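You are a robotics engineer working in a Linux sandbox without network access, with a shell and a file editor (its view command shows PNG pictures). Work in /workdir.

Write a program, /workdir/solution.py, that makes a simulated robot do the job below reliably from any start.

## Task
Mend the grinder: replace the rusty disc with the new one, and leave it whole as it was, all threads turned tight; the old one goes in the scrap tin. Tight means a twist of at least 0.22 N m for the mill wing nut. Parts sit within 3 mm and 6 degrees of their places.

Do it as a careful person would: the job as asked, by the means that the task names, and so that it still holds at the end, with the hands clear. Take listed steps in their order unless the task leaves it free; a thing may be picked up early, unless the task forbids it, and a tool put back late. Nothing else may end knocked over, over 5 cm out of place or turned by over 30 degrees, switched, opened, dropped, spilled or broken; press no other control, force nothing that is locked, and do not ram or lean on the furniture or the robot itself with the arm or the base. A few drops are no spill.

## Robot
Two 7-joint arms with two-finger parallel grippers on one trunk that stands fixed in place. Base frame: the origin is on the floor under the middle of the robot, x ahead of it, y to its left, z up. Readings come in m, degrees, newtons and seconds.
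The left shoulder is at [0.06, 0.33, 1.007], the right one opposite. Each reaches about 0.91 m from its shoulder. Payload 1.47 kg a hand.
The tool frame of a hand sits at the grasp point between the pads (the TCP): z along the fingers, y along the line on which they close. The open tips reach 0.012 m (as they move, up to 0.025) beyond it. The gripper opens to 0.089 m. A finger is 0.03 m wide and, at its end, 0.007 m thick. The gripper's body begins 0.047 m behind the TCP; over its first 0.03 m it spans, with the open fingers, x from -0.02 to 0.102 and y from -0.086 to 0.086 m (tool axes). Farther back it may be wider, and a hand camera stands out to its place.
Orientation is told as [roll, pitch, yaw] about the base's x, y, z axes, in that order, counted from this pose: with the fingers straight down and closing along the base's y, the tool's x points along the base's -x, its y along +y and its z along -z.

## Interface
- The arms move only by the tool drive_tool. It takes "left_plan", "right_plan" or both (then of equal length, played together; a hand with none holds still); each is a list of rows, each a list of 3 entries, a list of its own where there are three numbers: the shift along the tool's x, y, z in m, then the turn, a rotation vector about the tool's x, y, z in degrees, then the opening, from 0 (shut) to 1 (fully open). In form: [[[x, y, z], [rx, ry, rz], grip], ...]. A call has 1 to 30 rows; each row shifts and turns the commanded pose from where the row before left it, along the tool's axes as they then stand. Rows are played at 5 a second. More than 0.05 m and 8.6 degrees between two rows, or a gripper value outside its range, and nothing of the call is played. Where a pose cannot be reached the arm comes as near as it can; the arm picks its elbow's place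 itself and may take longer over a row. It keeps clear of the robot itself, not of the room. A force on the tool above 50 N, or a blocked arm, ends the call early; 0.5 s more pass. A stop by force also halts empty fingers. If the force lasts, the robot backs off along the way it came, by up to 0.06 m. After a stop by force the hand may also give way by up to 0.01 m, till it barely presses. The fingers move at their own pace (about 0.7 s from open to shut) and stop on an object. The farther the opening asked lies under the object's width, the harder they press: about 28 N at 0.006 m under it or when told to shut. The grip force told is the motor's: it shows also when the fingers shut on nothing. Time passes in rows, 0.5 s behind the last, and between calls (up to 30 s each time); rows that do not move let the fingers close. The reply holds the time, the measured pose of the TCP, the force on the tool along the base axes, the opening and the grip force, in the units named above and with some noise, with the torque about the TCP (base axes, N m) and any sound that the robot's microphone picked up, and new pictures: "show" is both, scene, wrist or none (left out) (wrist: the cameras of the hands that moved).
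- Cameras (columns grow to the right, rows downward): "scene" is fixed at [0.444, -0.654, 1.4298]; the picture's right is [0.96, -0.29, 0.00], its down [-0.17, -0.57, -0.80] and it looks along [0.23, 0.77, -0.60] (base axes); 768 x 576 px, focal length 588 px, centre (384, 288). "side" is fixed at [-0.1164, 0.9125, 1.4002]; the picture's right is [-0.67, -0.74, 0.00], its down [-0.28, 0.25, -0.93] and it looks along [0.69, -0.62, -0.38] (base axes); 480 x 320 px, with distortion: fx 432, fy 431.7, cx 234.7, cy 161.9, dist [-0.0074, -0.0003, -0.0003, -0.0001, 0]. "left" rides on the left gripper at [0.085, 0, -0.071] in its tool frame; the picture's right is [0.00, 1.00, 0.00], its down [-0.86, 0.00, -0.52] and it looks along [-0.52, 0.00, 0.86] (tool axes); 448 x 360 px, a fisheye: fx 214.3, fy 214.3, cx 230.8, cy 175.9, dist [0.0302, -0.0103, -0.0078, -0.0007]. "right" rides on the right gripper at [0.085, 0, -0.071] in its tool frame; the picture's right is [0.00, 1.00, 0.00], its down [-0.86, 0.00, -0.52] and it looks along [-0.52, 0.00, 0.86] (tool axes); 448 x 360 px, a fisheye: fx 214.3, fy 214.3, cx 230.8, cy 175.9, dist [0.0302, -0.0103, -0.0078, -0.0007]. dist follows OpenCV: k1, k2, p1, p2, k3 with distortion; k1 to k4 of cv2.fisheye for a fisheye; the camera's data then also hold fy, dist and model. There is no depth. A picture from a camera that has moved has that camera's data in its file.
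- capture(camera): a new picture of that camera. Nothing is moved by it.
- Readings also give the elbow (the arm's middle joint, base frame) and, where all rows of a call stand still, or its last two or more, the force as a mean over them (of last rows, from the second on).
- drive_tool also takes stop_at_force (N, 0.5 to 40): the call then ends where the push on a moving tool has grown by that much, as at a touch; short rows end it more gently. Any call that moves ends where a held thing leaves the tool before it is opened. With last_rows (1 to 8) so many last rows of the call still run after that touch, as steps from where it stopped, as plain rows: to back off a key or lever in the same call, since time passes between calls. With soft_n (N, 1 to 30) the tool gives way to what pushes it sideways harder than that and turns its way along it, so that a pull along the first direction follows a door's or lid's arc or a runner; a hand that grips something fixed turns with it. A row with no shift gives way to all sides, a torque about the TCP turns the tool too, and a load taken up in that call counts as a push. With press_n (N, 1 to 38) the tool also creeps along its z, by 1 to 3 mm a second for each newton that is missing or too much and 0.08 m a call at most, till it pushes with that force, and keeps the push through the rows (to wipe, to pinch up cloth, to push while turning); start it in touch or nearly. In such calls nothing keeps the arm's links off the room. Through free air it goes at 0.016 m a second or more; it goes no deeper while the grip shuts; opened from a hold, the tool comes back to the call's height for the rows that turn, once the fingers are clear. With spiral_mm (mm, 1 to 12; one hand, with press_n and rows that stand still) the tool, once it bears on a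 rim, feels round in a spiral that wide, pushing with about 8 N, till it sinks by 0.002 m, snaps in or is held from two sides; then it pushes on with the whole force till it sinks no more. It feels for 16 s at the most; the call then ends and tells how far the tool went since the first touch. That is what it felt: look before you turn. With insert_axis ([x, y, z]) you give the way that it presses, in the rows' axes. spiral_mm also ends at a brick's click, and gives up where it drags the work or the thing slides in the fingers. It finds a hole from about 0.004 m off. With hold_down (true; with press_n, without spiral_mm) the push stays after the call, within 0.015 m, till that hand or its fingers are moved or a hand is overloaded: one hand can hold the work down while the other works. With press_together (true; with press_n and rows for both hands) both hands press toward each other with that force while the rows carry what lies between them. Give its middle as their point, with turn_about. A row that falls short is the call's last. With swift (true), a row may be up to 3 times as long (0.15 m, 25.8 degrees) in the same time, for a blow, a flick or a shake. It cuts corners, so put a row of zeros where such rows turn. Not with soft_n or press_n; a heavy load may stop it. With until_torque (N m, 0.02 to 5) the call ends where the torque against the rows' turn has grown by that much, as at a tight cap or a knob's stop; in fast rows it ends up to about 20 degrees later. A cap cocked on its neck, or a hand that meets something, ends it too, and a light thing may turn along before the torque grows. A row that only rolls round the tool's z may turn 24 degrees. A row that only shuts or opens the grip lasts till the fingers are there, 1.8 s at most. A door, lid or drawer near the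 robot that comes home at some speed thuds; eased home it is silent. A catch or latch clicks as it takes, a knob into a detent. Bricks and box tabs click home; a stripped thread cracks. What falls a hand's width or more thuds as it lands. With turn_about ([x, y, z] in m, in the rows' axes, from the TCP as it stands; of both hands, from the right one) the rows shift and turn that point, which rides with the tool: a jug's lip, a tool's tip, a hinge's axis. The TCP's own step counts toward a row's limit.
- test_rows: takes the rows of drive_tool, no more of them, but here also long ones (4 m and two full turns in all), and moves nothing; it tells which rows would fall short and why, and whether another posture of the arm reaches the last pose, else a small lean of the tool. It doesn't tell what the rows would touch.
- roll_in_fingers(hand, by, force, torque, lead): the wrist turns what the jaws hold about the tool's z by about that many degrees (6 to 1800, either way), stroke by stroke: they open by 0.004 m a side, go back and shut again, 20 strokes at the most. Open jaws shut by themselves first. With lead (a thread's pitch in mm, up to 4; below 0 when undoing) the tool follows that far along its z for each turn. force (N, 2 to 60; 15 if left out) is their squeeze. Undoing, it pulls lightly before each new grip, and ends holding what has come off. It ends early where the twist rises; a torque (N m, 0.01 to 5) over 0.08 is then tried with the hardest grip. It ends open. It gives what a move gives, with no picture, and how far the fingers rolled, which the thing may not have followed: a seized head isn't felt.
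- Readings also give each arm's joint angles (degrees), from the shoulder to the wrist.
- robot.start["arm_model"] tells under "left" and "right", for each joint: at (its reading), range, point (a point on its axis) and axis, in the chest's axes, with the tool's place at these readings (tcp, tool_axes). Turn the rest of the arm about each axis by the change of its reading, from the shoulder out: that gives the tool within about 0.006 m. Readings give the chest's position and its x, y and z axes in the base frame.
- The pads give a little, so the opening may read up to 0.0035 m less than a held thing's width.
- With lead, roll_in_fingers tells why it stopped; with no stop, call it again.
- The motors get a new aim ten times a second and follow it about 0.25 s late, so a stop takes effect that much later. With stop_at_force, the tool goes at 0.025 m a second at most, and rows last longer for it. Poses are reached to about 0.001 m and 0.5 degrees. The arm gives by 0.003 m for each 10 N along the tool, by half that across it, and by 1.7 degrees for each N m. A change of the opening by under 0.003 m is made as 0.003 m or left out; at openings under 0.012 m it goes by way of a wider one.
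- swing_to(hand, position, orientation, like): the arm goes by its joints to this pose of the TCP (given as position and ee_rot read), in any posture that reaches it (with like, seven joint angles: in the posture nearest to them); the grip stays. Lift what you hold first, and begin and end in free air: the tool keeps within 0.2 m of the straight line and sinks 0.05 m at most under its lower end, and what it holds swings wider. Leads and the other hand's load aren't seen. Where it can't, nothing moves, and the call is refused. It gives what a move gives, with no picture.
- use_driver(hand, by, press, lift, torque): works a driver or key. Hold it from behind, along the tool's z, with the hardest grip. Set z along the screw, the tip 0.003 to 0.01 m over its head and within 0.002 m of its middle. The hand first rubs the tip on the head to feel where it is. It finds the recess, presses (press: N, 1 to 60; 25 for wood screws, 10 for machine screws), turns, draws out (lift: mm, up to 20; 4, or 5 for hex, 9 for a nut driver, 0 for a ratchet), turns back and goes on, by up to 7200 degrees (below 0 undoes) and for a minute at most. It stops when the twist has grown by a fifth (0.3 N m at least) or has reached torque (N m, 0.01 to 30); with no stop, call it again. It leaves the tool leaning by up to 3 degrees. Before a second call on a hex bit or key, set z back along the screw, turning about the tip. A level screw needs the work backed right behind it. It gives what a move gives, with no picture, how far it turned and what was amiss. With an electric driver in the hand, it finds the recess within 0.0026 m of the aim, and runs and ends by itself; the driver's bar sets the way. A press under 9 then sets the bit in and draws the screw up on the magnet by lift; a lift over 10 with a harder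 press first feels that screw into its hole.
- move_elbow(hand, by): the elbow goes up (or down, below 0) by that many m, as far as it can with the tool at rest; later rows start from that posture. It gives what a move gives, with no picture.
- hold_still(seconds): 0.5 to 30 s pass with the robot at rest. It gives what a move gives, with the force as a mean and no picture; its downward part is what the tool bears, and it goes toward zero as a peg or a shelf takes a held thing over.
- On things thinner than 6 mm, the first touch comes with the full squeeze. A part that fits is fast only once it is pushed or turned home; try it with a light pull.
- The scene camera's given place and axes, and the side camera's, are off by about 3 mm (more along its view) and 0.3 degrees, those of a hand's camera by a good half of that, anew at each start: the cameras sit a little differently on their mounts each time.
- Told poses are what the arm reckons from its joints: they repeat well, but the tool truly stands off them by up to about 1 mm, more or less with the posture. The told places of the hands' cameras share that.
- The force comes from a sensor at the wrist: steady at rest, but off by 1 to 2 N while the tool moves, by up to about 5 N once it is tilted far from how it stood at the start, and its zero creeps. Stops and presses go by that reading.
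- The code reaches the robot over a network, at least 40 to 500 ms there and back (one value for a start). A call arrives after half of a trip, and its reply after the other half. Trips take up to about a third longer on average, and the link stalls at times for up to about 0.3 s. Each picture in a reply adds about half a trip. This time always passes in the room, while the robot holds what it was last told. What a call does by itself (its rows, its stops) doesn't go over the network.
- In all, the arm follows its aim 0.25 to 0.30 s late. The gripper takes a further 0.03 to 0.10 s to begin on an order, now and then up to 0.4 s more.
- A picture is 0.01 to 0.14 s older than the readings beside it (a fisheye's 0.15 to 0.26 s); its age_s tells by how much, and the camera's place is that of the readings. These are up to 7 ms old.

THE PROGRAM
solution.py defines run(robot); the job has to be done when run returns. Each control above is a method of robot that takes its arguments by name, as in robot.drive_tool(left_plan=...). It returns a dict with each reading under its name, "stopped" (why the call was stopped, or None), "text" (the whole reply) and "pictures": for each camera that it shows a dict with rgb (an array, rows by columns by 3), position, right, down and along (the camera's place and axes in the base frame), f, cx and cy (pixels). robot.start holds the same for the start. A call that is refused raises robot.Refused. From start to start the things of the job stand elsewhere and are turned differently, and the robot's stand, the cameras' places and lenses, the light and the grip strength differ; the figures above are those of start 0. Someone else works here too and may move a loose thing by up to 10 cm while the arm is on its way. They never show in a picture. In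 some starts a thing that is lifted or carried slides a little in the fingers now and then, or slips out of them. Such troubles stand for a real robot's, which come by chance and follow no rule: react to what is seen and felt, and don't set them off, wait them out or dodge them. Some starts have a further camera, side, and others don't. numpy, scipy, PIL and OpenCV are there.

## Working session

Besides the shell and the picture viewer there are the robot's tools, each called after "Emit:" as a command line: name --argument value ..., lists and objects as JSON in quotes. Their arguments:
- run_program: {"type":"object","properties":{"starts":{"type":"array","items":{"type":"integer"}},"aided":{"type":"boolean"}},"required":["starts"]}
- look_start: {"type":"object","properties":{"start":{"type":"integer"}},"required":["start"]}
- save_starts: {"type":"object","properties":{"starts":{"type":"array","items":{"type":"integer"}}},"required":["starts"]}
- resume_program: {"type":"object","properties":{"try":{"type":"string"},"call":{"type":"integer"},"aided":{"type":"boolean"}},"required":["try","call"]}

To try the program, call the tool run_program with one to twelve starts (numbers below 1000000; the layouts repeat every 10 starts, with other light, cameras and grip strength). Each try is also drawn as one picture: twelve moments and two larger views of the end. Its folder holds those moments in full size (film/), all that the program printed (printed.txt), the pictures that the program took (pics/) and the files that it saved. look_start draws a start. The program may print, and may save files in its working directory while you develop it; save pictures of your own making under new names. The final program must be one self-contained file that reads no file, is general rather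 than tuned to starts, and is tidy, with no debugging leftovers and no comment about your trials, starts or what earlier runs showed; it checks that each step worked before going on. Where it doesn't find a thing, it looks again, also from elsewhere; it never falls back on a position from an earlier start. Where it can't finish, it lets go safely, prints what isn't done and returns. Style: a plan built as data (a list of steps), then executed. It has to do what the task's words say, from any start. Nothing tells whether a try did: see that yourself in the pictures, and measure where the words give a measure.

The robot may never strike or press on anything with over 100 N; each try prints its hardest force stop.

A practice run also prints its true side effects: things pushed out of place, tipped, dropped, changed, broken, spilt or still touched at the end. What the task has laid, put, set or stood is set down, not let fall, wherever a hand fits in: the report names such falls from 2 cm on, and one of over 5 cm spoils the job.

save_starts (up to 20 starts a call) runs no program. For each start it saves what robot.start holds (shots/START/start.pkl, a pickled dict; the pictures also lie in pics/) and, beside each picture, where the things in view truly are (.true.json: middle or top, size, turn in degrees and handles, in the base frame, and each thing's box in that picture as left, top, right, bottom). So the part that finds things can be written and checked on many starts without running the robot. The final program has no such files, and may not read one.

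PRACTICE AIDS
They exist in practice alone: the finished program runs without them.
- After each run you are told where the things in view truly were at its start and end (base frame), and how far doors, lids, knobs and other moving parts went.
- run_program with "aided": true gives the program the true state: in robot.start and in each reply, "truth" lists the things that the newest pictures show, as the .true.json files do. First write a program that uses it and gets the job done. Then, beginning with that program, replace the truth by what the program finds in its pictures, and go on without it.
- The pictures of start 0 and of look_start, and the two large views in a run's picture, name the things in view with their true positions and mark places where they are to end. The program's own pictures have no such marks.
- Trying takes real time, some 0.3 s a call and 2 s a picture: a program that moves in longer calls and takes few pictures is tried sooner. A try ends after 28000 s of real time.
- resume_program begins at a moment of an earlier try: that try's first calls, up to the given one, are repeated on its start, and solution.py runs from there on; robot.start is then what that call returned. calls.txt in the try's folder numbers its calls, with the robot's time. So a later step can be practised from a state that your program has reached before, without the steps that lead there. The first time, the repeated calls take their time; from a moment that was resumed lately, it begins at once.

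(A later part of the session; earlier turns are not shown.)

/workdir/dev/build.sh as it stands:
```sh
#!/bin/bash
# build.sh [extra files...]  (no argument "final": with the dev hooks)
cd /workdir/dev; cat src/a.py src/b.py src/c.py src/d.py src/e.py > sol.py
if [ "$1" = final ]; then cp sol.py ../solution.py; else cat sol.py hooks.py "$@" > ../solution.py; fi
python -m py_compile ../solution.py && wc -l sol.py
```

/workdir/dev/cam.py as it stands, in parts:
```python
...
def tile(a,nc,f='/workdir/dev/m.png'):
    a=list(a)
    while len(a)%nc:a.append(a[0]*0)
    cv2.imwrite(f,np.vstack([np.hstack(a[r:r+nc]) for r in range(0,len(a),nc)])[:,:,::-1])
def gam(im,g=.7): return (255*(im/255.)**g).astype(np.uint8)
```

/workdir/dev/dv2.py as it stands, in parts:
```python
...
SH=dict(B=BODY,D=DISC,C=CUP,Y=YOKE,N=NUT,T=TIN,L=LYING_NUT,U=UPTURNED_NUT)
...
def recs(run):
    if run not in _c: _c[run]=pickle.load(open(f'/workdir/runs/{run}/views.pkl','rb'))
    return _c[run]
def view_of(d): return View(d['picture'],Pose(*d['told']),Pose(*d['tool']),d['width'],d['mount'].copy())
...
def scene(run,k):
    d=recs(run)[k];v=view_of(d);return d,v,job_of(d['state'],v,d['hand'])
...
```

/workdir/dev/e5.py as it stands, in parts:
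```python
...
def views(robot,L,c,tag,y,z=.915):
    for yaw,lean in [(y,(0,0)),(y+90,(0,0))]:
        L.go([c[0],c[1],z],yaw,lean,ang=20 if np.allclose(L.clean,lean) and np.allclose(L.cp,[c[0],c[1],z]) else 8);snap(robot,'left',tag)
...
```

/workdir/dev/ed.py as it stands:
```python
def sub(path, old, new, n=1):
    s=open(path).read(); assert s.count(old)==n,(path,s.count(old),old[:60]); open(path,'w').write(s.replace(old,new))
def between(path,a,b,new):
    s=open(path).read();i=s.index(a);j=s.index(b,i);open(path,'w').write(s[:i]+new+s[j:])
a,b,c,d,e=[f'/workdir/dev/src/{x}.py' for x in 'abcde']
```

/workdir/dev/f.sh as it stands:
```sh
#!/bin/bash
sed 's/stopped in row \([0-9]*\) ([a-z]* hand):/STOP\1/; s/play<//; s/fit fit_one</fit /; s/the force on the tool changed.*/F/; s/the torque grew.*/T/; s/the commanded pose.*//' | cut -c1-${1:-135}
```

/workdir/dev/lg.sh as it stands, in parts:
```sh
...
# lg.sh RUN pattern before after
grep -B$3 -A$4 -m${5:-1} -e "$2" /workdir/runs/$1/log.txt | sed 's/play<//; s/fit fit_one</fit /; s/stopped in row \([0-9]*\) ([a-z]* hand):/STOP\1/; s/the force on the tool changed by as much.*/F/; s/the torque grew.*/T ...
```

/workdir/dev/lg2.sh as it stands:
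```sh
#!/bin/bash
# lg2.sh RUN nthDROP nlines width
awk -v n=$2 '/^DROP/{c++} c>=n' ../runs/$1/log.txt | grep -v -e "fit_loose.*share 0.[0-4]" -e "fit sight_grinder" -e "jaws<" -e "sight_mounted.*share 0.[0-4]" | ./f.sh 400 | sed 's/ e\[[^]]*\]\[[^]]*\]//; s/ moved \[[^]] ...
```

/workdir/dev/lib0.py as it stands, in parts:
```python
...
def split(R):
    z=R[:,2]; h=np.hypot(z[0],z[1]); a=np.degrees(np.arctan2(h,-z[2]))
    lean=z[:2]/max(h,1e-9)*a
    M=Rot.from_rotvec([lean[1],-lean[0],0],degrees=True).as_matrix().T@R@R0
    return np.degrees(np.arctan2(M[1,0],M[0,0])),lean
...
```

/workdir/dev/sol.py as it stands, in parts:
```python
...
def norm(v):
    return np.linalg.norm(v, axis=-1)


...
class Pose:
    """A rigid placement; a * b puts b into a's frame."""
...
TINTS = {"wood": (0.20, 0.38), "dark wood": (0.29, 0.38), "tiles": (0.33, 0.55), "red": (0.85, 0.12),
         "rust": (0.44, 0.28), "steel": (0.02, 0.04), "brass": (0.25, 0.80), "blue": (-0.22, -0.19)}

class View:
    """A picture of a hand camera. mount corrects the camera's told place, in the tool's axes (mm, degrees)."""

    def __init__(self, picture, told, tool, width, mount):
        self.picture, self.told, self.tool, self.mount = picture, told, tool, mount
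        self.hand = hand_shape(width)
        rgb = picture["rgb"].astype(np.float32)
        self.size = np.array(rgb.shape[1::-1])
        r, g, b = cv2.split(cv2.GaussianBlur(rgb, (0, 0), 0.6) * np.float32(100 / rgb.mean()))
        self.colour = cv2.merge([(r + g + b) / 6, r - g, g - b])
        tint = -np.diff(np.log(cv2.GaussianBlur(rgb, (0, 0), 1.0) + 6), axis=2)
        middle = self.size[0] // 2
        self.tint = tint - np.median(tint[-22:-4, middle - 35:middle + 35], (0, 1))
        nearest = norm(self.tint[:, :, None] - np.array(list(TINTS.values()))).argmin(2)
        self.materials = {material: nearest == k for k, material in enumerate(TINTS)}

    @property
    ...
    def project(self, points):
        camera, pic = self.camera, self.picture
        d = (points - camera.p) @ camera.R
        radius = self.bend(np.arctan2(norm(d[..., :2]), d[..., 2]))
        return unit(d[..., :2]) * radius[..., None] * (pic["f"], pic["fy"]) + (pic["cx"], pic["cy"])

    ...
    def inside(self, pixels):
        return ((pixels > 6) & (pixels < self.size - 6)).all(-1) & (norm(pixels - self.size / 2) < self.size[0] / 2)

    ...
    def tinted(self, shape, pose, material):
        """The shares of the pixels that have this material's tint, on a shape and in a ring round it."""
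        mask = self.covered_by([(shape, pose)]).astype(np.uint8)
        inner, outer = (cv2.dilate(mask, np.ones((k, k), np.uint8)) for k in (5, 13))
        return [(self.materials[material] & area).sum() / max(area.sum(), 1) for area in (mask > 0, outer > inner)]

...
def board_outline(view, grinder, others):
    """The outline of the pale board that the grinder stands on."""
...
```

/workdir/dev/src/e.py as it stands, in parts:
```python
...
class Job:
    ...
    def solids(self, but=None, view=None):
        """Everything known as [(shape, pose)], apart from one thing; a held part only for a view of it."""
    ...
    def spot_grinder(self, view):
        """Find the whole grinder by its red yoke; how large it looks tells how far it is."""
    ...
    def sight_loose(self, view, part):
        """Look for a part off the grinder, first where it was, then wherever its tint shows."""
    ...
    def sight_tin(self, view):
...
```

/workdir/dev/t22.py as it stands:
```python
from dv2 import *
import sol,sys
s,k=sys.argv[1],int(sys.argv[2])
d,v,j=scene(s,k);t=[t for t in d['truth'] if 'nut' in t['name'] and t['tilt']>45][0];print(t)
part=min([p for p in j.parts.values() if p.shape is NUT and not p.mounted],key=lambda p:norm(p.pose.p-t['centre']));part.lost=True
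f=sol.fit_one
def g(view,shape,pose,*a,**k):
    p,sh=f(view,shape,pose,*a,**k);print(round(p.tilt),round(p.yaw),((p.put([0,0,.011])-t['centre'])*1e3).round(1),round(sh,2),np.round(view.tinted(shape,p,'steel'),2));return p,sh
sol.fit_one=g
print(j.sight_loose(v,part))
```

```bash
cd /workdir/dev; cat > t23.py <<'E'
from dv2 import *
ims=[]
for run,k in [('019_start86',6),('019_start86',5),('019_start88',10)]:
    d,v,j=scene(run,k);im=gam(v.picture['rgb'],.75);ims.append(im)
    m=im.copy();m[v.materials['steel']]=(0,0,255);m[v.materials['wood']]=(200,160,60);m[v.materials['dark wood']]=(120,80,30);ims.append(m)
    t=[t for t in d['truth'] if 'nut' in t['name'] and t['tilt']>45][0];c=v.project(np.array([t['centre']]))[0].astype(int)
    print([v.tint[c[1],c[0]+dx].round(2).tolist() for dx in range(-40,41,8)])
tile(ims,2)
E
python t23.py
```

```text
[[0.14000000059604645, 0.2800000011920929], [0.14000000059604645, 0.25], [0.12999999523162842, 0.23999999463558197], [0.07999999821186066, 0.11999999731779099], [0.009999999776482582, 0.019999999552965164], [-0.009999999776482582, -0.009999999776482582], [0.05000000074505806, 0.07000000029802322], [0.11999999731779099, 0.20000000298023224], [0.11999999731779099, 0.2199999988079071], [0.11999999731779099, 0.1899999976158142], [0.11999999731779099, 0.1899999976158142]]
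[[0.20999999344348907, 0.4000000059604645], [0.20999999344348907, 0.38999998569488525], [0.20000000298023224, 0.3799999952316284], [0.14000000059604645, 0.23999999463558197], [0.029999999329447746, 0.07000000029802322], [0.019999999552965164, 0.05000000074505806], [0.05000000074505806, 0.07000000029802322], [0.17000000178813934, 0.25999999046325684], [0.20000000298023224, 0.3700000047683716], [0.20999999344348907, 0.36000001430511475], [0.1899999976158142, 0.3499999940395355]]
[[0.17000000178813934, 0.23999999463558197], [0.15000000596046448, 0.2199999988079071], [0.15000000596046448, 0.23999999463558197], [0.07000000029802322, 0.09000000357627869], [0.10999999940395355, 0.1899999976158142], [0.05999999865889549, 0.07000000029802322], [0.05999999865889549, 0.05000000074505806], [0.14000000059604645, 0.20999999344348907], [0.14000000059604645, 0.23000000417232513], [0.15000000596046448, 0.25], [0.1599999964237213, 0.23000000417232513]]
```

View /workdir/dev/m.png

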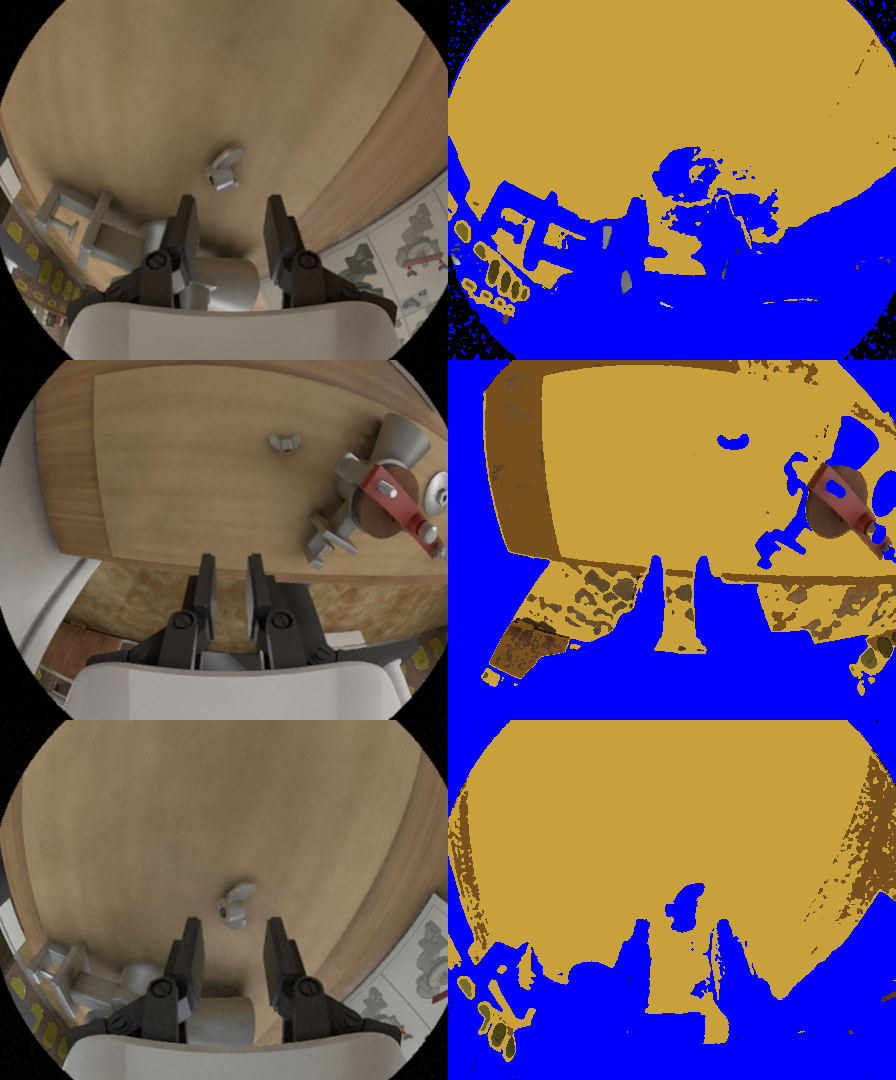

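```bash
cd /workdir/dev; cat > t24.py <<'E'
from dv2 import *
import glob,re
names=list(TINTS);ref=np.array(list(TINTS.values()))
def variants(v):
    near=norm(v.tint[:,:,None]-ref).argmin(2);ins=v.inside(np.indices(v.size).T)
    w=np.median(v.tint[(near==0)&ins],0)
    r=ref.copy();r[0]=w
    return w,[near,norm(v.tint[:,:,None]-r).argmin(2),norm((v.tint+(ref[0]-w))[:,:,None]-ref).argmin(2)]
out={};W=[]
for f in sorted(glob.glob('/workdir/runs/01[349]*/views.pkl')):
    run=f.split('/')[3];n=0
    for k,d in enumerate(recs(run)):
        best=None
        for name,_,p,R,sh,who in d['fits']:
            if 'sight_loose' in who and name in 'NCYD' and sh>.6 and Pose(p,R).tilt<5:
                key=dict(D='disc',C='cup',Y='yoke',N='nut')[name];T=[t for t in d['truth'] or [] if key in t['name'] and 'centre' in t and norm((t['centre']-p)[:2])<.004 and t['tilt']<5]
                if T and (best is None or sh>best[0]): best=(sh,name,Pose(p,R),T[0]['name'])
        if not best: continue
        sh,name,pose,tn=best;v=view_of(d);mat=dict(N='steel',C='brass',Y='red',D='rust' if 'rust' in tn else 'steel')[name]
        w,L=variants(v);r=[]
        for lab in L:
            v.materials={m:lab==i for i,m in enumerate(names)};r+=v.tinted(SH[name],pose,mat)
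        W.append(w);out.setdefault((name,mat),[]).append([sh,*r])
    _c=__import__('dv2')._c;_c.pop(run)
print('wood',np.percentile(W,[0,5,50,95,100],axis=0).T)
for key,a in out.items():
    a=np.array(a);print(key,len(a),'share',np.percentile(a[:,0],[0,5,50]))
    for i in range(3): print('   inner',np.percentile(a[:,1+2*i],[0,5,50]),'ring',np.percentile(a[:,2+2*i],[50,90,97,100]),'score',np.percentile(a[:,0]-.5*a[:,2+2*i],[0,1,5]))
E
time python t24.py
```

```text
wood [[0.12 0.14 0.18 0.21 0.22]
 [0.27 0.29 0.34 0.38 0.39]]
('D', 'steel') 36 share [0.7  0.73 0.83]
   inner [0.96 0.97 0.99] ring [0.   0.14 0.15 0.18] score [0.64 0.65 0.67]
   inner [0.95 0.97 0.99] ring [0.   0.14 0.15 0.17] score [0.64 0.65 0.68]
   inner [0.96 0.97 0.98] ring [0.   0.13 0.14 0.17] score [0.64 0.65 0.68]
('N', 'steel') 60 share [0.72 0.73 0.86]
   inner [0.63 0.67 0.75] ring [0.   0.03 0.09 0.14] score [0.7  0.71 0.73]
   inner [0.62 0.64 0.73] ring [0.   0.   0.   0.02] score [0.72 0.72 0.73]
   inner [0.58 0.6  0.69] ring [0. 0. 0. 0.] score [0.72 0.72 0.73]
('Y', 'red') 24 share [0.88 0.89 0.96]
   inner [0.63 0.64 0.76] ring [0. 0. 0. 0.] score [0.88 0.88 0.89]
   inner [0.63 0.64 0.76] ring [0. 0. 0. 0.] score [0.88 0.88 0.89]
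   inner [0.62 0.62 0.77] ring [0. 0. 0. 0.] score [0.88 0.88 0.89]
('C', 'brass') 23 share [0.8  0.82 0.96]
   inner [0.64 0.71 0.8 ] ring [0. 0. 0. 0.] score [0.8  0.8  0.82]
   inner [0.64 0.71 0.8 ] ring [0. 0. 0. 0.] score [0.8  0.8  0.82]
   inner [0.81 0.82 0.83] ring [0. 0. 0. 0.] score [0.8  0.8  0.82]
('D', 'rust') 29 share [0.76 0.77 0.83]
   inner [0.82 0.91 0.93] ring [0. 0. 0. 0.] score [0.76 0.76 0.77]
   inner [0.82 0.91 0.93] ring [0. 0. 0. 0.] score [0.76 0.76 0.77]
   inner [0.8  0.91 0.93] ring [0. 0. 0. 0.] score [0.76 0.76 0.77]
real	0m30.558s
user	0m27.213s
sys	0m3.460s
```

```bash
cd /workdir/dev; cat > p2.py <<'E'
from ed import *
sub(c,'''

class View:''','''

def by_material(tint):
    nearest = norm(tint[:, :, None] - np.array(list(TINTS.values()))).argmin(2)
    return {material: nearest == k for k, material in enumerate(TINTS)}


class View:''')
sub(c,'''        nearest = norm(self.tint[:, :, None] - np.array(list(TINTS.values()))).argmin(2)
        self.materials = {material: nearest == k for k, material in enumerate(TINTS)}
''','''        wood = self.tint[by_material(self.tint)["wood"]]  # close over the board, the housing takes on its colour
        self.materials = by_material(self.tint - (np.median(wood, 0) - TINTS["wood"] if len(wood) else 0))
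''')
E
python p2.py; ./build.sh; cat > t25.py <<'E'
# regression of the survey on logged first views
from dv2 import *
import glob,dv2
for f in sorted(glob.glob('/workdir/runs/01[349]*/views.pkl')):
    run=f.split('/')[3];o=[]
    for k,d in enumerate(recs(run)):
        if 'survey' not in d['who']: continue
        d,v,j=scene(run,k);T={t['name']:t for t in d['truth'] if 'centre' in t}
        if j.board is None:
            if j.spot_grinder(v): j.board=board_outline(v,j.grinder,j.solids());o.append('G')
            else: o.append('g');continue
            disc=j.parts['new disc'];t=[t for n,t in T.items() if 'disc' in n and 'rust' not in n]
            o.append(f"D{norm((disc.pose.p-t[0]['centre'])[:2])*1e3:.0f}" if j.sight_loose(v,disc) else 'd')
        t=[t for n,t in T.items() if 'tin' in n.split()]
        o.append(f"T{norm((j.tin.p-t[0]['centre'])[:2])*1e3:.0f}" if j.sight_tin(v) else 't')
    print(run[-2:],*o,end=' | ');dv2._c.pop(run)
E
time python t25.py; python t22.py 019_start86 6 | tail -n 11 | head -5
```

```text
1476 sol.py
42 G D3 T2 | 44 G D2 t T1 | {'name': 'mill wing nut', 'centre': [0.75, 0.349, 0.738], 'size': [0.038, 0.017, 0.022], 'yaw': 104.0, 'tilt': 123, 'foot_top_z': [0.725, 0.751]}
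0 105 [-2.8 -1.5  3.4] 0.38 [0.69 0.17]
90 -35 [-7.  -1.7  1. ] 0.4 [0.53 0.15]
90 120 [0.9 7.9 1. ] 0.46 [0.54 0.15]
123 105 [ 0.2  0.2 -0. ] 0.82 [0.75 0.  ]Traceback (most recent call last):
  File "/workdir/dev/t25.py", line 15, in <module>
    o.append(f"T{norm((j.tin.p-t[0]['centre'])[:2])*1e3:.0f}" if j.sight_tin(v) else 't')
                               ~^^^
IndexError: list index out of range

real	0m3.660s
user	0m3.972s
sys	0m0.188s
```

```bash
cd /workdir/dev; sed -i "s|o.append(f\"T{norm((j.tin.p-t\[0\]\['centre'\])\[:2\])\*1e3:.0f}\" if|o.append(f\"T{norm((j.tin.p-t[0]['centre'])[:2])*1e3 if t else -1:.0f}\" if|" t25.py; time python t25.py
```

```text
42 G D3 T2 | 44 G D2 t T1 | 46 G D3 T-1 | 47 G D4 T-1 | 50 G D1 T-1 | 51 G D1 T3 | 53 G D3 T-1 | 55 G D2 T3 | 58 G D3 T-1 | 59 G D4 T3 | 62 G D4 T7 | 64 G D3 t T4 | 70 G D4 T-1 | 71 G D2 T2 | 72 G D5 T7 | 73 G D2 T-1 | 74 G D1 t T7 | 75 G D4 T5 | 76 G D8 T-1 | 77 G D3 T-1 | 78 G D5 T-1 | 79 G D2 T3 | 80 G D1 T-1 | 81 G D4 T6 | 82 G D3 T2 | 83 G D3 T-1 | 84 G D5 t T2 | 85 G D3 T3 | 86 G D4 T-1 | 87 G D2 T-1 | 88 G D7 T-1 | 89 G D1 T1 | 
real	0m38.716s
user	0m40.579s
sys	0m0.934s
```

```bash
cd /workdir/dev; ./build.sh x_drop2.py
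```

```text
1476 sol.py
```

Emit:
run_program --starts '[81,82,83,85,86,87,88,89,90,91]' --aided true

```text
start 81: the program ran to its end; ended at 1194 s after 535 calls; force stops 0; side effects: none; picture: runs/020_start81/film.png
truly, at the start (base frame, m): spare corn grinder middle [0.711, 0.262, 0.801], turned -85.0 degrees; fixed grinding ring middle [0.728, 0.264, 0.804], turned -85.0 degrees; new disc middle [0.671, 0.034, 0.74], turned -174.0 degrees; brass thrust cup middle [0.728, 0.264, 0.838], turned -85.0 degrees; red mill yoke middle [0.728, 0.264, 0.865], turned -85.0 degrees; mill wing nut middle [0.722, 0.329, 0.867], turned -85.0 degrees; mill wing nut middle [0.734, 0.198, 0.867], turned -85.0 degrees; rusty disc middle [0.728, 0.264, 0.819], turned -85.0 degrees; scrap tin top [0.682, -0.128, 0.734], turned 149.0 degrees
truly, at the end (base frame, m): spare corn grinder middle [0.71, 0.269, 0.801], turned -85.0 degrees; fixed grinding ring middle [0.728, 0.271, 0.804], turned -84.0 degrees; new disc middle [0.727, 0.27, 0.819], turned -145.0 degrees; brass thrust cup middle [0.728, 0.272, 0.838], turned -119.0 degrees; red mill yoke middle [0.728, 0.271, 0.865], turned -85.0 degrees; mill wing nut middle [0.721, 0.336, 0.867], turned 69.0 degrees; mill wing nut middle [0.733, 0.205, 0.867], turned 73.0 degrees; rusty disc middle [0.681, -0.132, 0.744], turned -132.0 degrees; scrap tin top [0.682, -0.128, 0.734], turned 149.0 degrees
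take off the second wing nut: the second wing nut slipped out of the fingers
take off the thrust cup: the thrust cup slipped out of the fingers
put on the thrust cup: the thrust cup slipped out of the fingers
put on the yoke: the yoke slipped out of the fingers
screw the second wing nut tight: the second wing nut slipped out of the fingers
screw the second wing nut tight: the second wing nut slipped out of the fingers
The grinder is mended and the rusty disc lies in the scrap tin.

start 82: the program ran to its end; ended at 524 s after 242 calls; force stops 0; side effects: none; picture: runs/020_start82/film.png
truly, at the start (base frame, m): spare corn grinder middle [0.702, 0.37, 0.801], turned -134.0 degrees; fixed grinding ring middle [0.715, 0.358, 0.804], turned -134.0 degrees; new disc middle [0.747, 0.114, 0.74], turned 61.0 degrees; brass thrust cup middle [0.715, 0.358, 0.838], turned -134.0 degrees; red mill yoke middle [0.715, 0.358, 0.865], turned -134.0 degrees; mill wing nut middle [0.76, 0.406, 0.867], turned -134.0 degrees; mill wing nut middle [0.669, 0.31, 0.867], turned -134.0 degrees; rusty disc middle [0.715, 0.358, 0.819], turned -134.0 degrees; scrap tin top [0.765, -0.104, 0.734], turned -89.0 degrees
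truly, at the end (base frame, m): spare corn grinder middle [0.688, 0.369, 0.801], turned -133.0 degrees; fixed grinding ring middle [0.701, 0.357, 0.804], turned -133.0 degrees; new disc middle [0.747, 0.114, 0.74], turned 61.0 degrees; brass thrust cup middle [0.701, 0.357, 0.838], turned -133.0 degrees; red mill yoke middle [0.701, 0.357, 0.865], turned -133.0 degrees; mill wing nut middle [0.712, 0.587, 0.741], turned 21.0 degrees; mill wing nut middle [0.667, 0.317, 0.873], turned -143.0 degrees; rusty disc middle [0.701, 0.357, 0.819], turned -133.0 degrees; scrap tin top [0.765, -0.104, 0.734], turned -89.0 degrees
take off the first wing nut: the first wing nut slipped out of the fingers
take off the second wing nut: the second wing nut slipped out of the fingers
take off the second wing nut: the second wing nut is nowhere to be seen
take off the second wing nut: the second wing nut is nowhere to be seen
take off the second wing nut: the second wing nut is nowhere to be seen
take off the second wing nut: the second wing nut is nowhere to be seen
Not done: take off the second wing nut; take off the yoke; take off the thrust cup; take off the rusty disc; put on the new disc; put on the thrust cup; put on the yoke; screw the first wing nut tight; screw the second wing nut tight; put the rusty disc in the scrap tin; slide the grinder back to its place; take the hands clear

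start 83: the program ran to its end; ended at 249 s after 118 calls; force stops 0; side effects: none; picture: runs/020_start83/film.png
truly, at the start (base frame, m): spare corn grinder middle [0.723, 0.168, 0.801], turned -64.0 degrees; fixed grinding ring middle [0.738, 0.176, 0.804], turned -64.0 degrees; new disc middle [0.578, -0.026, 0.74], turned 106.0 degrees; brass thrust cup middle [0.738, 0.176, 0.838], turned -64.0 degrees; red mill yoke middle [0.738, 0.176, 0.865], turned -64.0 degrees; mill wing nut middle [0.709, 0.235, 0.867], turned -64.0 degrees; mill wing nut middle [0.768, 0.117, 0.867], turned -64.0 degrees; rusty disc middle [0.738, 0.176, 0.819], turned -64.0 degrees; scrap tin top [0.703, -0.248, 0.734], turned -92.0 degrees
truly, at the end (base frame, m): spare corn grinder middle [0.66, 0.12, 0.801], turned -64.0 degrees; fixed grinding ring middle [0.676, 0.128, 0.804], turned -64.0 degrees; new disc middle [0.578, -0.026, 0.74], turned 106.0 degrees; brass thrust cup middle [0.676, 0.128, 0.838], turned -64.0 degrees; red mill yoke middle [0.675, 0.128, 0.865], turned -64.0 degrees; mill wing nut middle [0.583, 0.192, 0.738], turned 110.0 degrees; mill wing nut middle [0.704, 0.069, 0.867], turned -64.0 degrees; rusty disc middle [0.676, 0.128, 0.819], turned -64.0 degrees; scrap tin top [0.703, -0.248, 0.734], turned -92.0 degrees
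take off the first wing nut: the first wing nut slipped out of the fingers
take off the first wing nut: the grinder can't be slid clear of the first wing nut
take off the first wing nut: the grinder can't be slid clear of the first wing nut
take off the first wing nut: the grinder can't be slid clear of the first wing nut
take off the first wing nut: the grinder can't be slid clear of the first wing nut
Not done: take off the first wing nut; take off the second wing nut; take off the yoke; take off the thrust cup; take off the rusty disc; put on the new disc; put on the thrust cup; put on the yoke; screw the first wing nut tight; screw the second wing nut tight; put the rusty disc in the scrap tin; slide the grinder back to its place; take the hands clear

start 85: the program ran to its end; ended at 1189 s after 569 calls; force stops 0; side effects: none; picture: runs/020_start85/film.png
truly, at the start (base frame, m): spare corn grinder middle [0.726, 0.387, 0.801], turned -76.0 degrees; fixed grinding ring middle [0.743, 0.392, 0.804], turned -76.0 degrees; new disc middle [0.584, 0.177, 0.74], turned -142.0 degrees; brass thrust cup middle [0.743, 0.392, 0.838], turned -76.0 degrees; red mill yoke middle [0.743, 0.392, 0.865], turned -76.0 degrees; mill wing nut middle [0.727, 0.456, 0.867], turned -76.0 degrees; mill wing nut middle [0.759, 0.328, 0.867], turned -76.0 degrees; rusty disc middle [0.743, 0.392, 0.819], turned -76.0 degrees; scrap tin top [0.712, 0.009, 0.734], turned -94.0 degrees; scrap tin middle [0.712, 0.009, 0.741], turned -94.0 degrees
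truly, at the end (base frame, m): spare corn grinder middle [0.724, 0.379, 0.801], turned -77.0 degrees; fixed grinding ring middle [0.741, 0.384, 0.804], turned -77.0 degrees; new disc middle [0.742, 0.383, 0.819], turned -137.0 degrees; brass thrust cup middle [0.742, 0.383, 0.838], turned -87.0 degrees; red mill yoke middle [0.742, 0.385, 0.865], turned -77.0 degrees; mill wing nut middle [0.726, 0.448, 0.867], turned 76.0 degrees; mill wing nut middle [0.756, 0.319, 0.867], turned 79.0 degrees; rusty disc middle [0.708, 0.012, 0.744], turned -116.0 degrees; scrap tin top [0.712, 0.009, 0.734], turned -94.0 degrees
take off the first wing nut: the first wing nut slipped out of the fingers
take off the first wing nut: the first wing nut slipped out of the fingers
put on the thrust cup: the thrust cup slipped out of the fingers
put on the thrust cup: the fingers met something beside the thrust cup
put on the yoke: the yoke slipped out of the fingers
screw the second wing nut tight: the second wing nut slipped out of the fingers
The grinder is mended and the rusty disc lies in the scrap tin.

start 86: the program ran to its end; ended at 1020 s after 549 calls; force stops 0; side effects: mill worn was dropped, not set down; picture: runs/020_start86/film.png
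truly, at the start (base frame, m): spare corn grinder middle [0.704, 0.237, 0.801], turned -111.0 degrees; fixed grinding ring middle [0.72, 0.231, 0.804], turned -111.0 degrees; new disc middle [0.744, 0.036, 0.74], turned 157.0 degrees; brass thrust cup middle [0.72, 0.231, 0.838], turned -111.0 degrees; red mill yoke middle [0.72, 0.231, 0.865], turned -111.0 degrees; mill wing nut middle [0.744, 0.293, 0.867], turned -111.0 degrees; mill wing nut middle [0.696, 0.17, 0.867], turned -111.0 degrees; rusty disc middle [0.72, 0.231, 0.819], turned -111.0 degrees; scrap tin top [0.723, -0.183, 0.734], turned -89.0 degrees
truly, at the end (base frame, m): spare corn grinder middle [0.691, 0.172, 0.801], turned -97.0 degrees; fixed grinding ring middle [0.709, 0.17, 0.804], turned -97.0 degrees; new disc middle [0.744, 0.036, 0.74], turned 157.0 degrees; brass thrust cup middle [0.729, 0.398, 0.738], turned -21.0 degrees; red mill yoke middle [0.619, 0.389, 0.747], turned -114.0 degrees; mill wing nut middle [0.673, 0.361, 0.741], turned 63.0 degrees; mill wing nut middle [0.723, 0.332, 0.741], turned 61.0 degrees; rusty disc middle [0.627, 0.028, 0.74], turned -30.0 degrees; scrap tin top [0.723, -0.183, 0.734], turned -89.0 degrees
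take off the first wing nut: the first wing nut slipped out of the fingers
take off the thrust cup: the thrust cup slipped out of the fingers
take off the rusty disc: the rusty disc slipped out of the fingers
take off the rusty disc: the hand doesn't get at the rusty disc
take off the rusty disc: the hand doesn't get at the rusty disc
take off the rusty disc: the hand doesn't get at the rusty disc
take off the rusty disc: the hand doesn't get at the rusty disc
Not done: take off the rusty disc; put on the new disc; put on the thrust cup; put on the yoke; screw the first wing nut tight; screw the second wing nut tight; put the rusty disc in the scrap tin; slide the grinder back to its place; take the hands clear

start 87: the program ran to its end; ended at 963 s after 514 calls; force stops 0; side effects: none; picture: runs/020_start87/film.png
truly, at the start (base frame, m): spare corn grinder middle [0.728, 0.316, 0.801], turned -113.0 degrees; fixed grinding ring middle [0.744, 0.31, 0.804], turned -113.0 degrees; new disc middle [0.612, -0.011, 0.74], turned 27.0 degrees; brass thrust cup middle [0.744, 0.31, 0.838], turned -113.0 degrees; red mill yoke middle [0.744, 0.31, 0.865], turned -113.0 degrees; mill wing nut middle [0.77, 0.37, 0.867], turned -113.0 degrees; mill wing nut middle [0.717, 0.249, 0.867], turned -113.0 degrees; rusty disc middle [0.744, 0.31, 0.819], turned -113.0 degrees; scrap tin top [0.767, -0.143, 0.734], turned -85.0 degrees
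truly, at the end (base frame, m): spare corn grinder middle [0.726, 0.32, 0.801], turned -117.0 degrees; fixed grinding ring middle [0.741, 0.313, 0.804], turned -117.0 degrees; new disc middle [0.742, 0.312, 0.819], turned 63.0 degrees; red mill yoke middle [0.742, 0.313, 0.865], turned -117.0 degrees; mill wing nut middle [0.771, 0.371, 0.867], turned 39.0 degrees; mill wing nut middle [0.711, 0.254, 0.867], turned 41.0 degrees; rusty disc middle [0.763, -0.142, 0.744], turned -135.0 degrees; scrap tin top [0.767, -0.143, 0.734], turned -85.0 degrees
take off the second wing nut: the second wing nut slipped out of the fingers
put on the yoke: the yoke slipped out of the fingers
screw the first wing nut tight: the first wing nut slipped out of the fingers
screw the first wing nut tight: the first wing nut slipped out of the fingers
The grinder is mended and the rusty disc lies in the scrap tin.

start 88: the program ran to its end; ended at 291 s after 120 calls; force stops 0; side effects: mill nut0 is still touched; picture: runs/020_start88/film.png
truly, at the start (base frame, m): spare corn grinder middle [0.707, 0.141, 0.801], turned -95.0 degrees; fixed grinding ring middle [0.725, 0.139, 0.804], turned -95.0 degrees; new disc middle [0.715, -0.042, 0.74], turned 176.0 degrees; brass thrust cup middle [0.725, 0.139, 0.838], turned -95.0 degrees; red mill yoke middle [0.725, 0.139, 0.865], turned -95.0 degrees; mill wing nut middle [0.731, 0.205, 0.867], turned -95.0 degrees; mill wing nut middle [0.719, 0.073, 0.867], turned -95.0 degrees; rusty disc middle [0.725, 0.139, 0.819], turned -95.0 degrees; scrap tin top [0.734, -0.172, 0.734], turned -92.0 degrees
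truly, at the end (base frame, m): spare corn grinder middle [0.692, 0.147, 0.801], turned -95.0 degrees; fixed grinding ring middle [0.709, 0.145, 0.804], turned -95.0 degrees; new disc middle [0.715, -0.042, 0.74], turned 176.0 degrees; brass thrust cup middle [0.71, 0.145, 0.838], turned -95.0 degrees; red mill yoke middle [0.709, 0.145, 0.865], turned -95.0 degrees; mill wing nut middle [0.373, 0.385, 1.042], turned -138.0 degrees; mill wing nut middle [0.703, 0.08, 0.867], turned -95.0 degrees; rusty disc middle [0.709, 0.145, 0.819], turned -95.0 degrees; scrap tin top [0.734, -0.172, 0.734], turned -92.0 degrees
take off the first wing nut: the first wing nut slipped out of the fingers
take off the first wing nut: the first wing nut didn't meet the board
take off the first wing nut: the first wing nut didn't meet the board
take off the first wing nut: the first wing nut didn't meet the board
take off the first wing nut: the first wing nut didn't meet the board
Not done: take off the first wing nut; take off the second wing nut; take off the yoke; take off the thrust cup; take off the rusty disc; put on the new disc; put on the thrust cup; put on the yoke; screw the first wing nut tight; screw the second wing nut tight; put the rusty disc in the scrap tin; slide the grinder back to its place; take the hands clear

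start 89: the program ran to its end; ended at 882 s after 461 calls; force stops 0; side effects: none; picture: runs/020_start89/film.png
truly, at the start (base frame, m): spare corn grinder middle [0.727, 0.278, 0.801], turned -68.0 degrees; fixed grinding ring middle [0.744, 0.285, 0.804], turned -68.0 degrees; new disc middle [0.576, 0.098, 0.74], turned 75.0 degrees; brass thrust cup middle [0.744, 0.285, 0.838], turned -68.0 degrees; red mill yoke middle [0.744, 0.285, 0.865], turned -68.0 degrees; mill wing nut middle [0.719, 0.346, 0.867], turned -68.0 degrees; mill wing nut middle [0.768, 0.223, 0.867], turned -68.0 degrees; rusty disc middle [0.744, 0.285, 0.819], turned -68.0 degrees; scrap tin top [0.711, -0.015, 0.734], turned -7.0 degrees
truly, at the end (base frame, m): spare corn grinder middle [0.727, 0.278, 0.801], turned -68.0 degrees; fixed grinding ring middle [0.743, 0.285, 0.804], turned -68.0 degrees; new disc middle [0.743, 0.284, 0.819], turned 111.0 degrees; brass thrust cup middle [0.743, 0.284, 0.838], turned -28.0 degrees; red mill yoke middle [0.742, 0.284, 0.865], turned -68.0 degrees; mill wing nut middle [0.719, 0.346, 0.867], turned 89.0 degrees; mill wing nut middle [0.767, 0.223, 0.867], turned 90.0 degrees; rusty disc middle [0.704, -0.012, 0.744], turned -118.0 degrees; scrap tin top [0.711, -0.015, 0.734], turned -7.0 degrees
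take off the first wing nut: the first wing nut slipped out of the fingers
put on the thrust cup: the thrust cup slipped out of the fingers
screw the second wing nut tight: the second wing nut slipped out of the fingers
The grinder is mended and the rusty disc lies in the scrap tin.

start 90: the program ran to its end; ended at 931 s after 519 calls; force stops 0; side effects: none; picture: runs/020_start90/film.png
truly, at the start (base frame, m): spare corn grinder middle [0.694, 0.257, 0.801], turned -51.0 degrees; fixed grinding ring middle [0.708, 0.268, 0.804], turned -51.0 degrees; new disc middle [0.628, 0.059, 0.74], turned 76.0 degrees; brass thrust cup middle [0.708, 0.268, 0.838], turned -51.0 degrees; red mill yoke middle [0.708, 0.268, 0.865], turned -51.0 degrees; mill wing nut middle [0.667, 0.319, 0.867], turned -51.0 degrees; mill wing nut middle [0.749, 0.216, 0.867], turned -51.0 degrees; rusty disc middle [0.708, 0.268, 0.819], turned -51.0 degrees; scrap tin top [0.72, -0.203, 0.734], turned -92.0 degrees
truly, at the end (base frame, m): spare corn grinder middle [0.686, 0.258, 0.801], turned -51.0 degrees; fixed grinding ring middle [0.7, 0.269, 0.804], turned -51.0 degrees; new disc middle [0.699, 0.27, 0.819], turned 130.0 degrees; brass thrust cup middle [0.699, 0.27, 0.838], turned -173.0 degrees; red mill yoke middle [0.701, 0.269, 0.865], turned -51.0 degrees; mill wing nut middle [0.658, 0.32, 0.867], turned 107.0 degrees; mill wing nut middle [0.742, 0.218, 0.867], turned 107.0 degrees; rusty disc middle [0.714, -0.205, 0.744], turned -79.0 degrees; scrap tin top [0.72, -0.203, 0.734], turned -92.0 degrees
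take off the second wing nut: the second wing nut slipped out of the fingers
take off the thrust cup: the thrust cup slipped out of the fingers
take off the rusty disc: the rusty disc slipped out of the fingers
screw the first wing nut tight: the first wing nut slipped out of the fingers
screw the first wing nut tight: the first wing nut slipped out of the fingers
screw the second wing nut tight: the second wing nut slipped out of the fingers
The grinder is mended and the rusty disc lies in the scrap tin.

start 91: the program ran to its end; ended at 893 s after 502 calls; force stops 0; side effects: none; picture: runs/020_start91/film.png
truly, at the start (base frame, m): spare corn grinder middle [0.711, 0.262, 0.801], turned -85.0 degrees; fixed grinding ring middle [0.728, 0.264, 0.804], turned -85.0 degrees; new disc middle [0.671, 0.034, 0.74], turned -174.0 degrees; brass thrust cup middle [0.728, 0.264, 0.838], turned -85.0 degrees; red mill yoke middle [0.728, 0.264, 0.865], turned -85.0 degrees; mill wing nut middle [0.722, 0.329, 0.867], turned -85.0 degrees; mill wing nut middle [0.734, 0.198, 0.867], turned -85.0 degrees; rusty disc middle [0.728, 0.264, 0.819], turned -85.0 degrees; scrap tin top [0.682, -0.128, 0.734], turned 149.0 degrees
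truly, at the end (base frame, m): spare corn grinder middle [0.71, 0.256, 0.801], turned -87.0 degrees; fixed grinding ring middle [0.727, 0.257, 0.804], turned -87.0 degrees; new disc middle [0.727, 0.256, 0.819], turned -147.0 degrees; brass thrust cup middle [0.727, 0.256, 0.838], turned -91.0 degrees; red mill yoke middle [0.726, 0.256, 0.865], turned -87.0 degrees; mill wing nut middle [0.723, 0.323, 0.867], turned -112.0 degrees; mill wing nut middle [0.731, 0.191, 0.867], turned 73.0 degrees; rusty disc middle [0.68, -0.128, 0.744], turned 168.0 degrees; scrap tin top [0.682, -0.128, 0.734], turned 149.0 degrees
take off the first wing nut: the first wing nut slipped out of the fingers
put on the new disc: the new disc slipped out of the fingers
put on the thrust cup: the thrust cup slipped out of the fingers
put on the yoke: the yoke slipped out of the fingers
The grinder is mended and the rusty disc lies in the scrap tin.
```

```bash
cd /workdir/dev; for s in 81 82 83 85 86 87 88 89 90 91; do echo "== $s $(grep ^ALT ../runs/020_start$s/log.txt)"; grep -E "^(DROP)" ../runs/020_start$s/log.txt | sed 's/DROP //; s/wing nut//; s/grinder //; s/ t0.0//' | cut -c1-150; done; ./lg2.sh 020_start88 1 45 170
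```

```text
== 81 ALT False
second  False row 2 [727.6 264.6 729.5] y-84.8 [([0.678, 0.534, 0.741], -132.0, 0), ([0.636, 0.2, 0.738], 50.0, 123)]
thrust cup False row 3 [729.1 331.2 729.5] y-84.4 [([0.64, 0.436, 0.738], -41.0, 0)]
thrust cup True row 2 [728.5 331.1 729.5] y-84.4 [([0.612, 0.462, 0.738], -39.0, 0)]
yoke True row 3 [728.6 331.1 729.5] y-84.4 [([0.731, 0.502, 0.747], 37.0, 0)]
second  True row 3 [728.5 331.3 729.5] y-84.5 [([0.723, 0.396, 0.867], 69.0, 0), ([0.619, 0.531, 0.741], -102.0, 0)]
== 82 ALT False
first  False row 5 [700.4 357.3 731.2] y-133.3 [([0.725, 0.56, 0.741], -28.0, 0), ([0.655, 0.31, 0.867], -134.0, 0)]
second  False row 1 [700.8 357.5 731.2] y-133.4 [([0.712, 0.587, 0.741], 21.0, 0), ([0.667, 0.317, 0.873], -143.0, 65)]
== 83 ALT False
first  False row 4 [693.3 190.5 730.3] y-64.1 [([0.583, 0.192, 0.738], 110.0, 123), ([0.721, 0.13, 0.867], -64.0, 0)]
== 85 ALT True
first  False row 2 [735.3 392.4 730.5] y-76.1 [([0.714, 0.485, 0.738], -164.0, 123), ([0.751, 0.328, 0.867], -76.0, 0)]
thrust cup True row 5 [735.2 328.2 730.5] y-76.2 [([0.657, 0.469, 0.738], 10.0, 0)]
yoke True row 3 [735.5 328.2 730.5] y-76.2 [([0.707, 0.59, 0.747], -6.0, 0)]
second  True row 3 [735.4 329.1 730.5] y-76.4 [([0.72, 0.392, 0.867], 76.0, 0), ([0.772, 0.482, 0.738], 69.0, 123)]
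== 86 ALT False
first  False row 2 [720.8 230.4 730.4] y-111.1 [([0.751, 0.35, 0.738], 106.0, 123), ([0.697, 0.17, 0.867], -111.0, 0)]
thrust cup False row 1 [708.4 168.7 730.4] y-97.5 [([0.707, 0.169, 0.838], -95.0, 0)]
rusty disc False row 4 [708.4 168.5 730.4] y-97.5 [([0.627, 0.028, 0.74], -30.0, 180)]
== 87 ALT False
second  False row 3 [722.7 309.9 730.0] y-112.9 [([0.645, 0.569, 0.741], 83.0, 0), ([0.588, 0.423, 0.738], -152.0, 90)]
yoke True row 2 [722.2 309.3 730.0] y-113.1 [([0.643, 0.499, 0.747], -163.0, 0)]
first  True row 3 [722.2 309.6 730.0] y-113.0 [([0.676, 0.563, 0.738], 75.0, 123), ([0.695, 0.448, 0.741], 71.0, 0)]
== 88 ALT False
first  False row 5 [709.2 145.4 731.1] y-95.2 [([0.669, 0.295, 0.738], -27.0, 90), ([0.703, 0.08, 0.867], -95.0, 0)]
== 89 ALT False
first  False row 5 [717.8 288.0 730.5] y-68.4 [([0.693, 0.35, 0.875], -4.0, 0), ([0.743, 0.228, 0.867], -68.0, 0)]
thrust cup True row 4 [717.5 288.7 730.5] y-68.3 [([0.741, 0.475, 0.738], -102.0, 0)]
second  True row 3 [716.6 288.3 730.5] y-67.8 [([0.692, 0.35, 0.867], 90.0, 0), ([0.698, 0.429, 0.741], -81.0, 0)]
== 90 ALT False
second  False row 4 [699.5 270.0 730.7] y-50.8 [([0.711, 0.44, 0.741], 10.0, 0), ([0.742, 0.218, 0.875], -143.0, 0)]
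thrust cup False row 3 [699.5 270.0 730.7] y-50.8 [([0.74, 0.392, 0.738], -121.0, 0)]
first  True row 4 [699.2 270.1 730.7] y-50.9 [([0.734, 0.422, 0.738], 63.0, 123), ([0.73, 0.501, 0.741], -135.0, 0)]
second  True row 4 [699.1 271.1 730.7] y-50.4 [([0.658, 0.32, 0.867], 107.0, 0), ([0.749, 0.481, 0.738], -160.0, 90)]
== 91 ALT False
first  False row 4 [727.9 261.8 730.0] y-85.2 [([0.709, 0.401, 0.738], -48.0, 90), ([0.734, 0.198, 0.867], -85.0, 0)]
new disc True row 1 [700.1 199.6 730.0] y-85.8 [([0.671, 0.034, 0.74], -176.0, 0)]
thrust cup True row 3 [699.9 199.3 730.0] y-85.8 [([0.59, 0.37, 0.738], -84.0, 0)]
yoke True row 1 [700.1 199.0 730.0] y-85.8 [([0.643, 0.45, 0.747], 10.0, 0)]
DROP first wing nut False row 5 grinder [709.2 145.4 731.1] y-95.2 t0.0 [([0.669, 0.295, 0.738], -27.0, 90), ([0.703, 0.08, 0.867], -95.0, 0)]
!!! Setback the first wing nut slipped out of the fingers
--- recover
91 163s l go<let_go n2 [718.9 315.2 958.5] y179 F[0.0 0.1 0.4] w18.2 
92 164s l go<travel n3 [719.0 313.9 926.2] y179 F[0.4 0.1 0.4] w18.2 
93 LOOK 7 search<find_part<recover
    fit sight_grinder<sight_part B [709.8 145.4 731.1] y-95.1 t0.0 share 0.87 ERR [0.8 0.4 1.6] y-0.1 t0
    fit L L [665.8 285.0 739.7] y155.3 t90.0 share 0.65 ERR [1.4 -0.0 1.7] y2.3 t90
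    fit L L [665.4 286.3 739.7] y150.7 t90.0 share 0.76 ERR [1.8 0.9 1.7] y-2.3 t90
    fit L L [665.8 282.9 744.7] y161.5 t123.0 share 0.56 ERR [-0.3 -3.3 0.7] y8.5 t90
    fit L U [667.0 298.6 752.7] y-42.7 t180.0 share 0.50 ERR [-2.0 3.6 3.7] y-15.7 t90
=== take off the first wing nut (t=164, call 93)
94 171s l go<travel n15 [676.2 305.3 787.4] y241 F[0.4 0.1 0.7] w54.1 
95 LOOK 8 reach_for<pick<take_off
    fit L L [669.0 286.1 739.7] y165.8 t90.0 share 0.58 ERR [2.7 1.8 1.7] y12.8 t90
    fit L L [663.6 288.9 739.7] y140.8 t90.0 share 0.51 ERR [1.5 2.5 1.7] y-12.2 t90
    fit L L [665.8 286.4 744.7] y153.7 t123.0 share 0.55 ERR [0.8 -0.3 0.7] y0.7 t90
    fit L U [671.3 298.1 752.7] y153.1 t180.0 share 0.73 ERR [2.3 3.1 3.7] y0.1 t90
    fit L L [669.0 286.1 739.7] y165.9 t90.0 share 0.59 ERR [2.7 1.8 1.7] y12.9 t90
    fit L L [663.6 288.9 739.7] y140.9 t90.0 share 0.53 ERR [1.5 2.4 1.7] y-12.1 t90
    fit L L [665.8 286.4 744.7] y153.9 t123.0 share 0.57 ERR [0.8 -0.3 0.7] y0.9 t90
    fit L U [671.3 298.1 752.7] y153.2 t180.0 share 0.73 ERR [2.3 3.1 3.7] y0.2 t90
96 175s l go<reach_for n2 [674.3 303.8 780.9] y243 F[0.0 0.2 0.4] w54.1 
97 177s l feel<reach_for n7 [674.0 303.3 755.1] y243 F[0.1 0.2 0.3] w54.1 
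99 180s l feel<take n2 [674.2 303.6 760.3] y243 F[0.1 0.1 0.1] w38.0 
100 186s l go<travel n30 [602.5 389.6 791.0] y155 F[-0.5 0.2 0.7] w38.0  lean[62 -28] J[-2 28 -17 134 130 60 -159]
101 187s l go<travel n2 [601.2 389.1 774.3] y155 F[-0.3 0.2 0.5] w38.0  lean[62 -28] J[-1 31 -18 133 132 62 -160]
102 188s l go<set_down n2 [602.4 389.3 771.5] y155 F[-0.5 0.2 0.7] w38.0  lean[62 -28] J[-1 32 -18 133 132 62 -160]
103 190s l feel<set_down n8 [601.2 388.9 758.5] y156 F[-0.7 0.2 1.4] w38.0 STOP5 F
!!! Setback the first wing nut didn't meet the board
--- recover
=== take off the first wing nut (t=190, call 103)
104 199s l go<travel n30 [644.3 462.0 858.8] y132 F[-0.6 0.5 0.6] w38.0  lean[46 -50] J[-30 33 -2 108 85 67 -138]
105 201s l go<travel n6 [643.8 462.4 775.1] y132 F[-0.5 0.4 0.6] w38.0  lean[46 -50] J[-30 45 -2 104 88 67 -146]
106 202s l go<set_down n2 [643.8 462.3 772.1] y132 F[-0.5 0.4 0.6] w38.0  lean[46 -50] J[-30 45 -2 104 88 67 -147]
107 204s l feel<set_down n8 [644.3 462.2 758.4] y132 F[-0.5 0.4 1.2] w38.0 STOP5 F
!!! Setback the first wing nut didn't meet the board
--- recover
=== take off the first wing nut (t=204, call 107)
108 215s l go<travel n30 [611.4 522.7 892.6] y199 F[-0.2 -0.4 0.2] w38.0  lean[64 22] J[-62 41 50 140 12 -60 -35]
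109 217s l go<travel n8 [611.6 522.8 774.2] y199 F[-0.1 -0.3 0.4] w38.0  lean[64 22] J[-55 64 40 130 -0 -70 -38]
110 218s l go<set_down n2 [611.6 522.8 772.0] y199 F[0.0 -0.3 0.4] w38.0  lean[64 22] J[-55 65 39 130 -0 -70 -38]
111 220s l feel<set_down n8 [611.2 522.6 757.8] y199 F[-0.3 -0.4 0.9] w38.0 STOP6 F
!!! Setback the first wing nut didn't meet the board
--- recover
```

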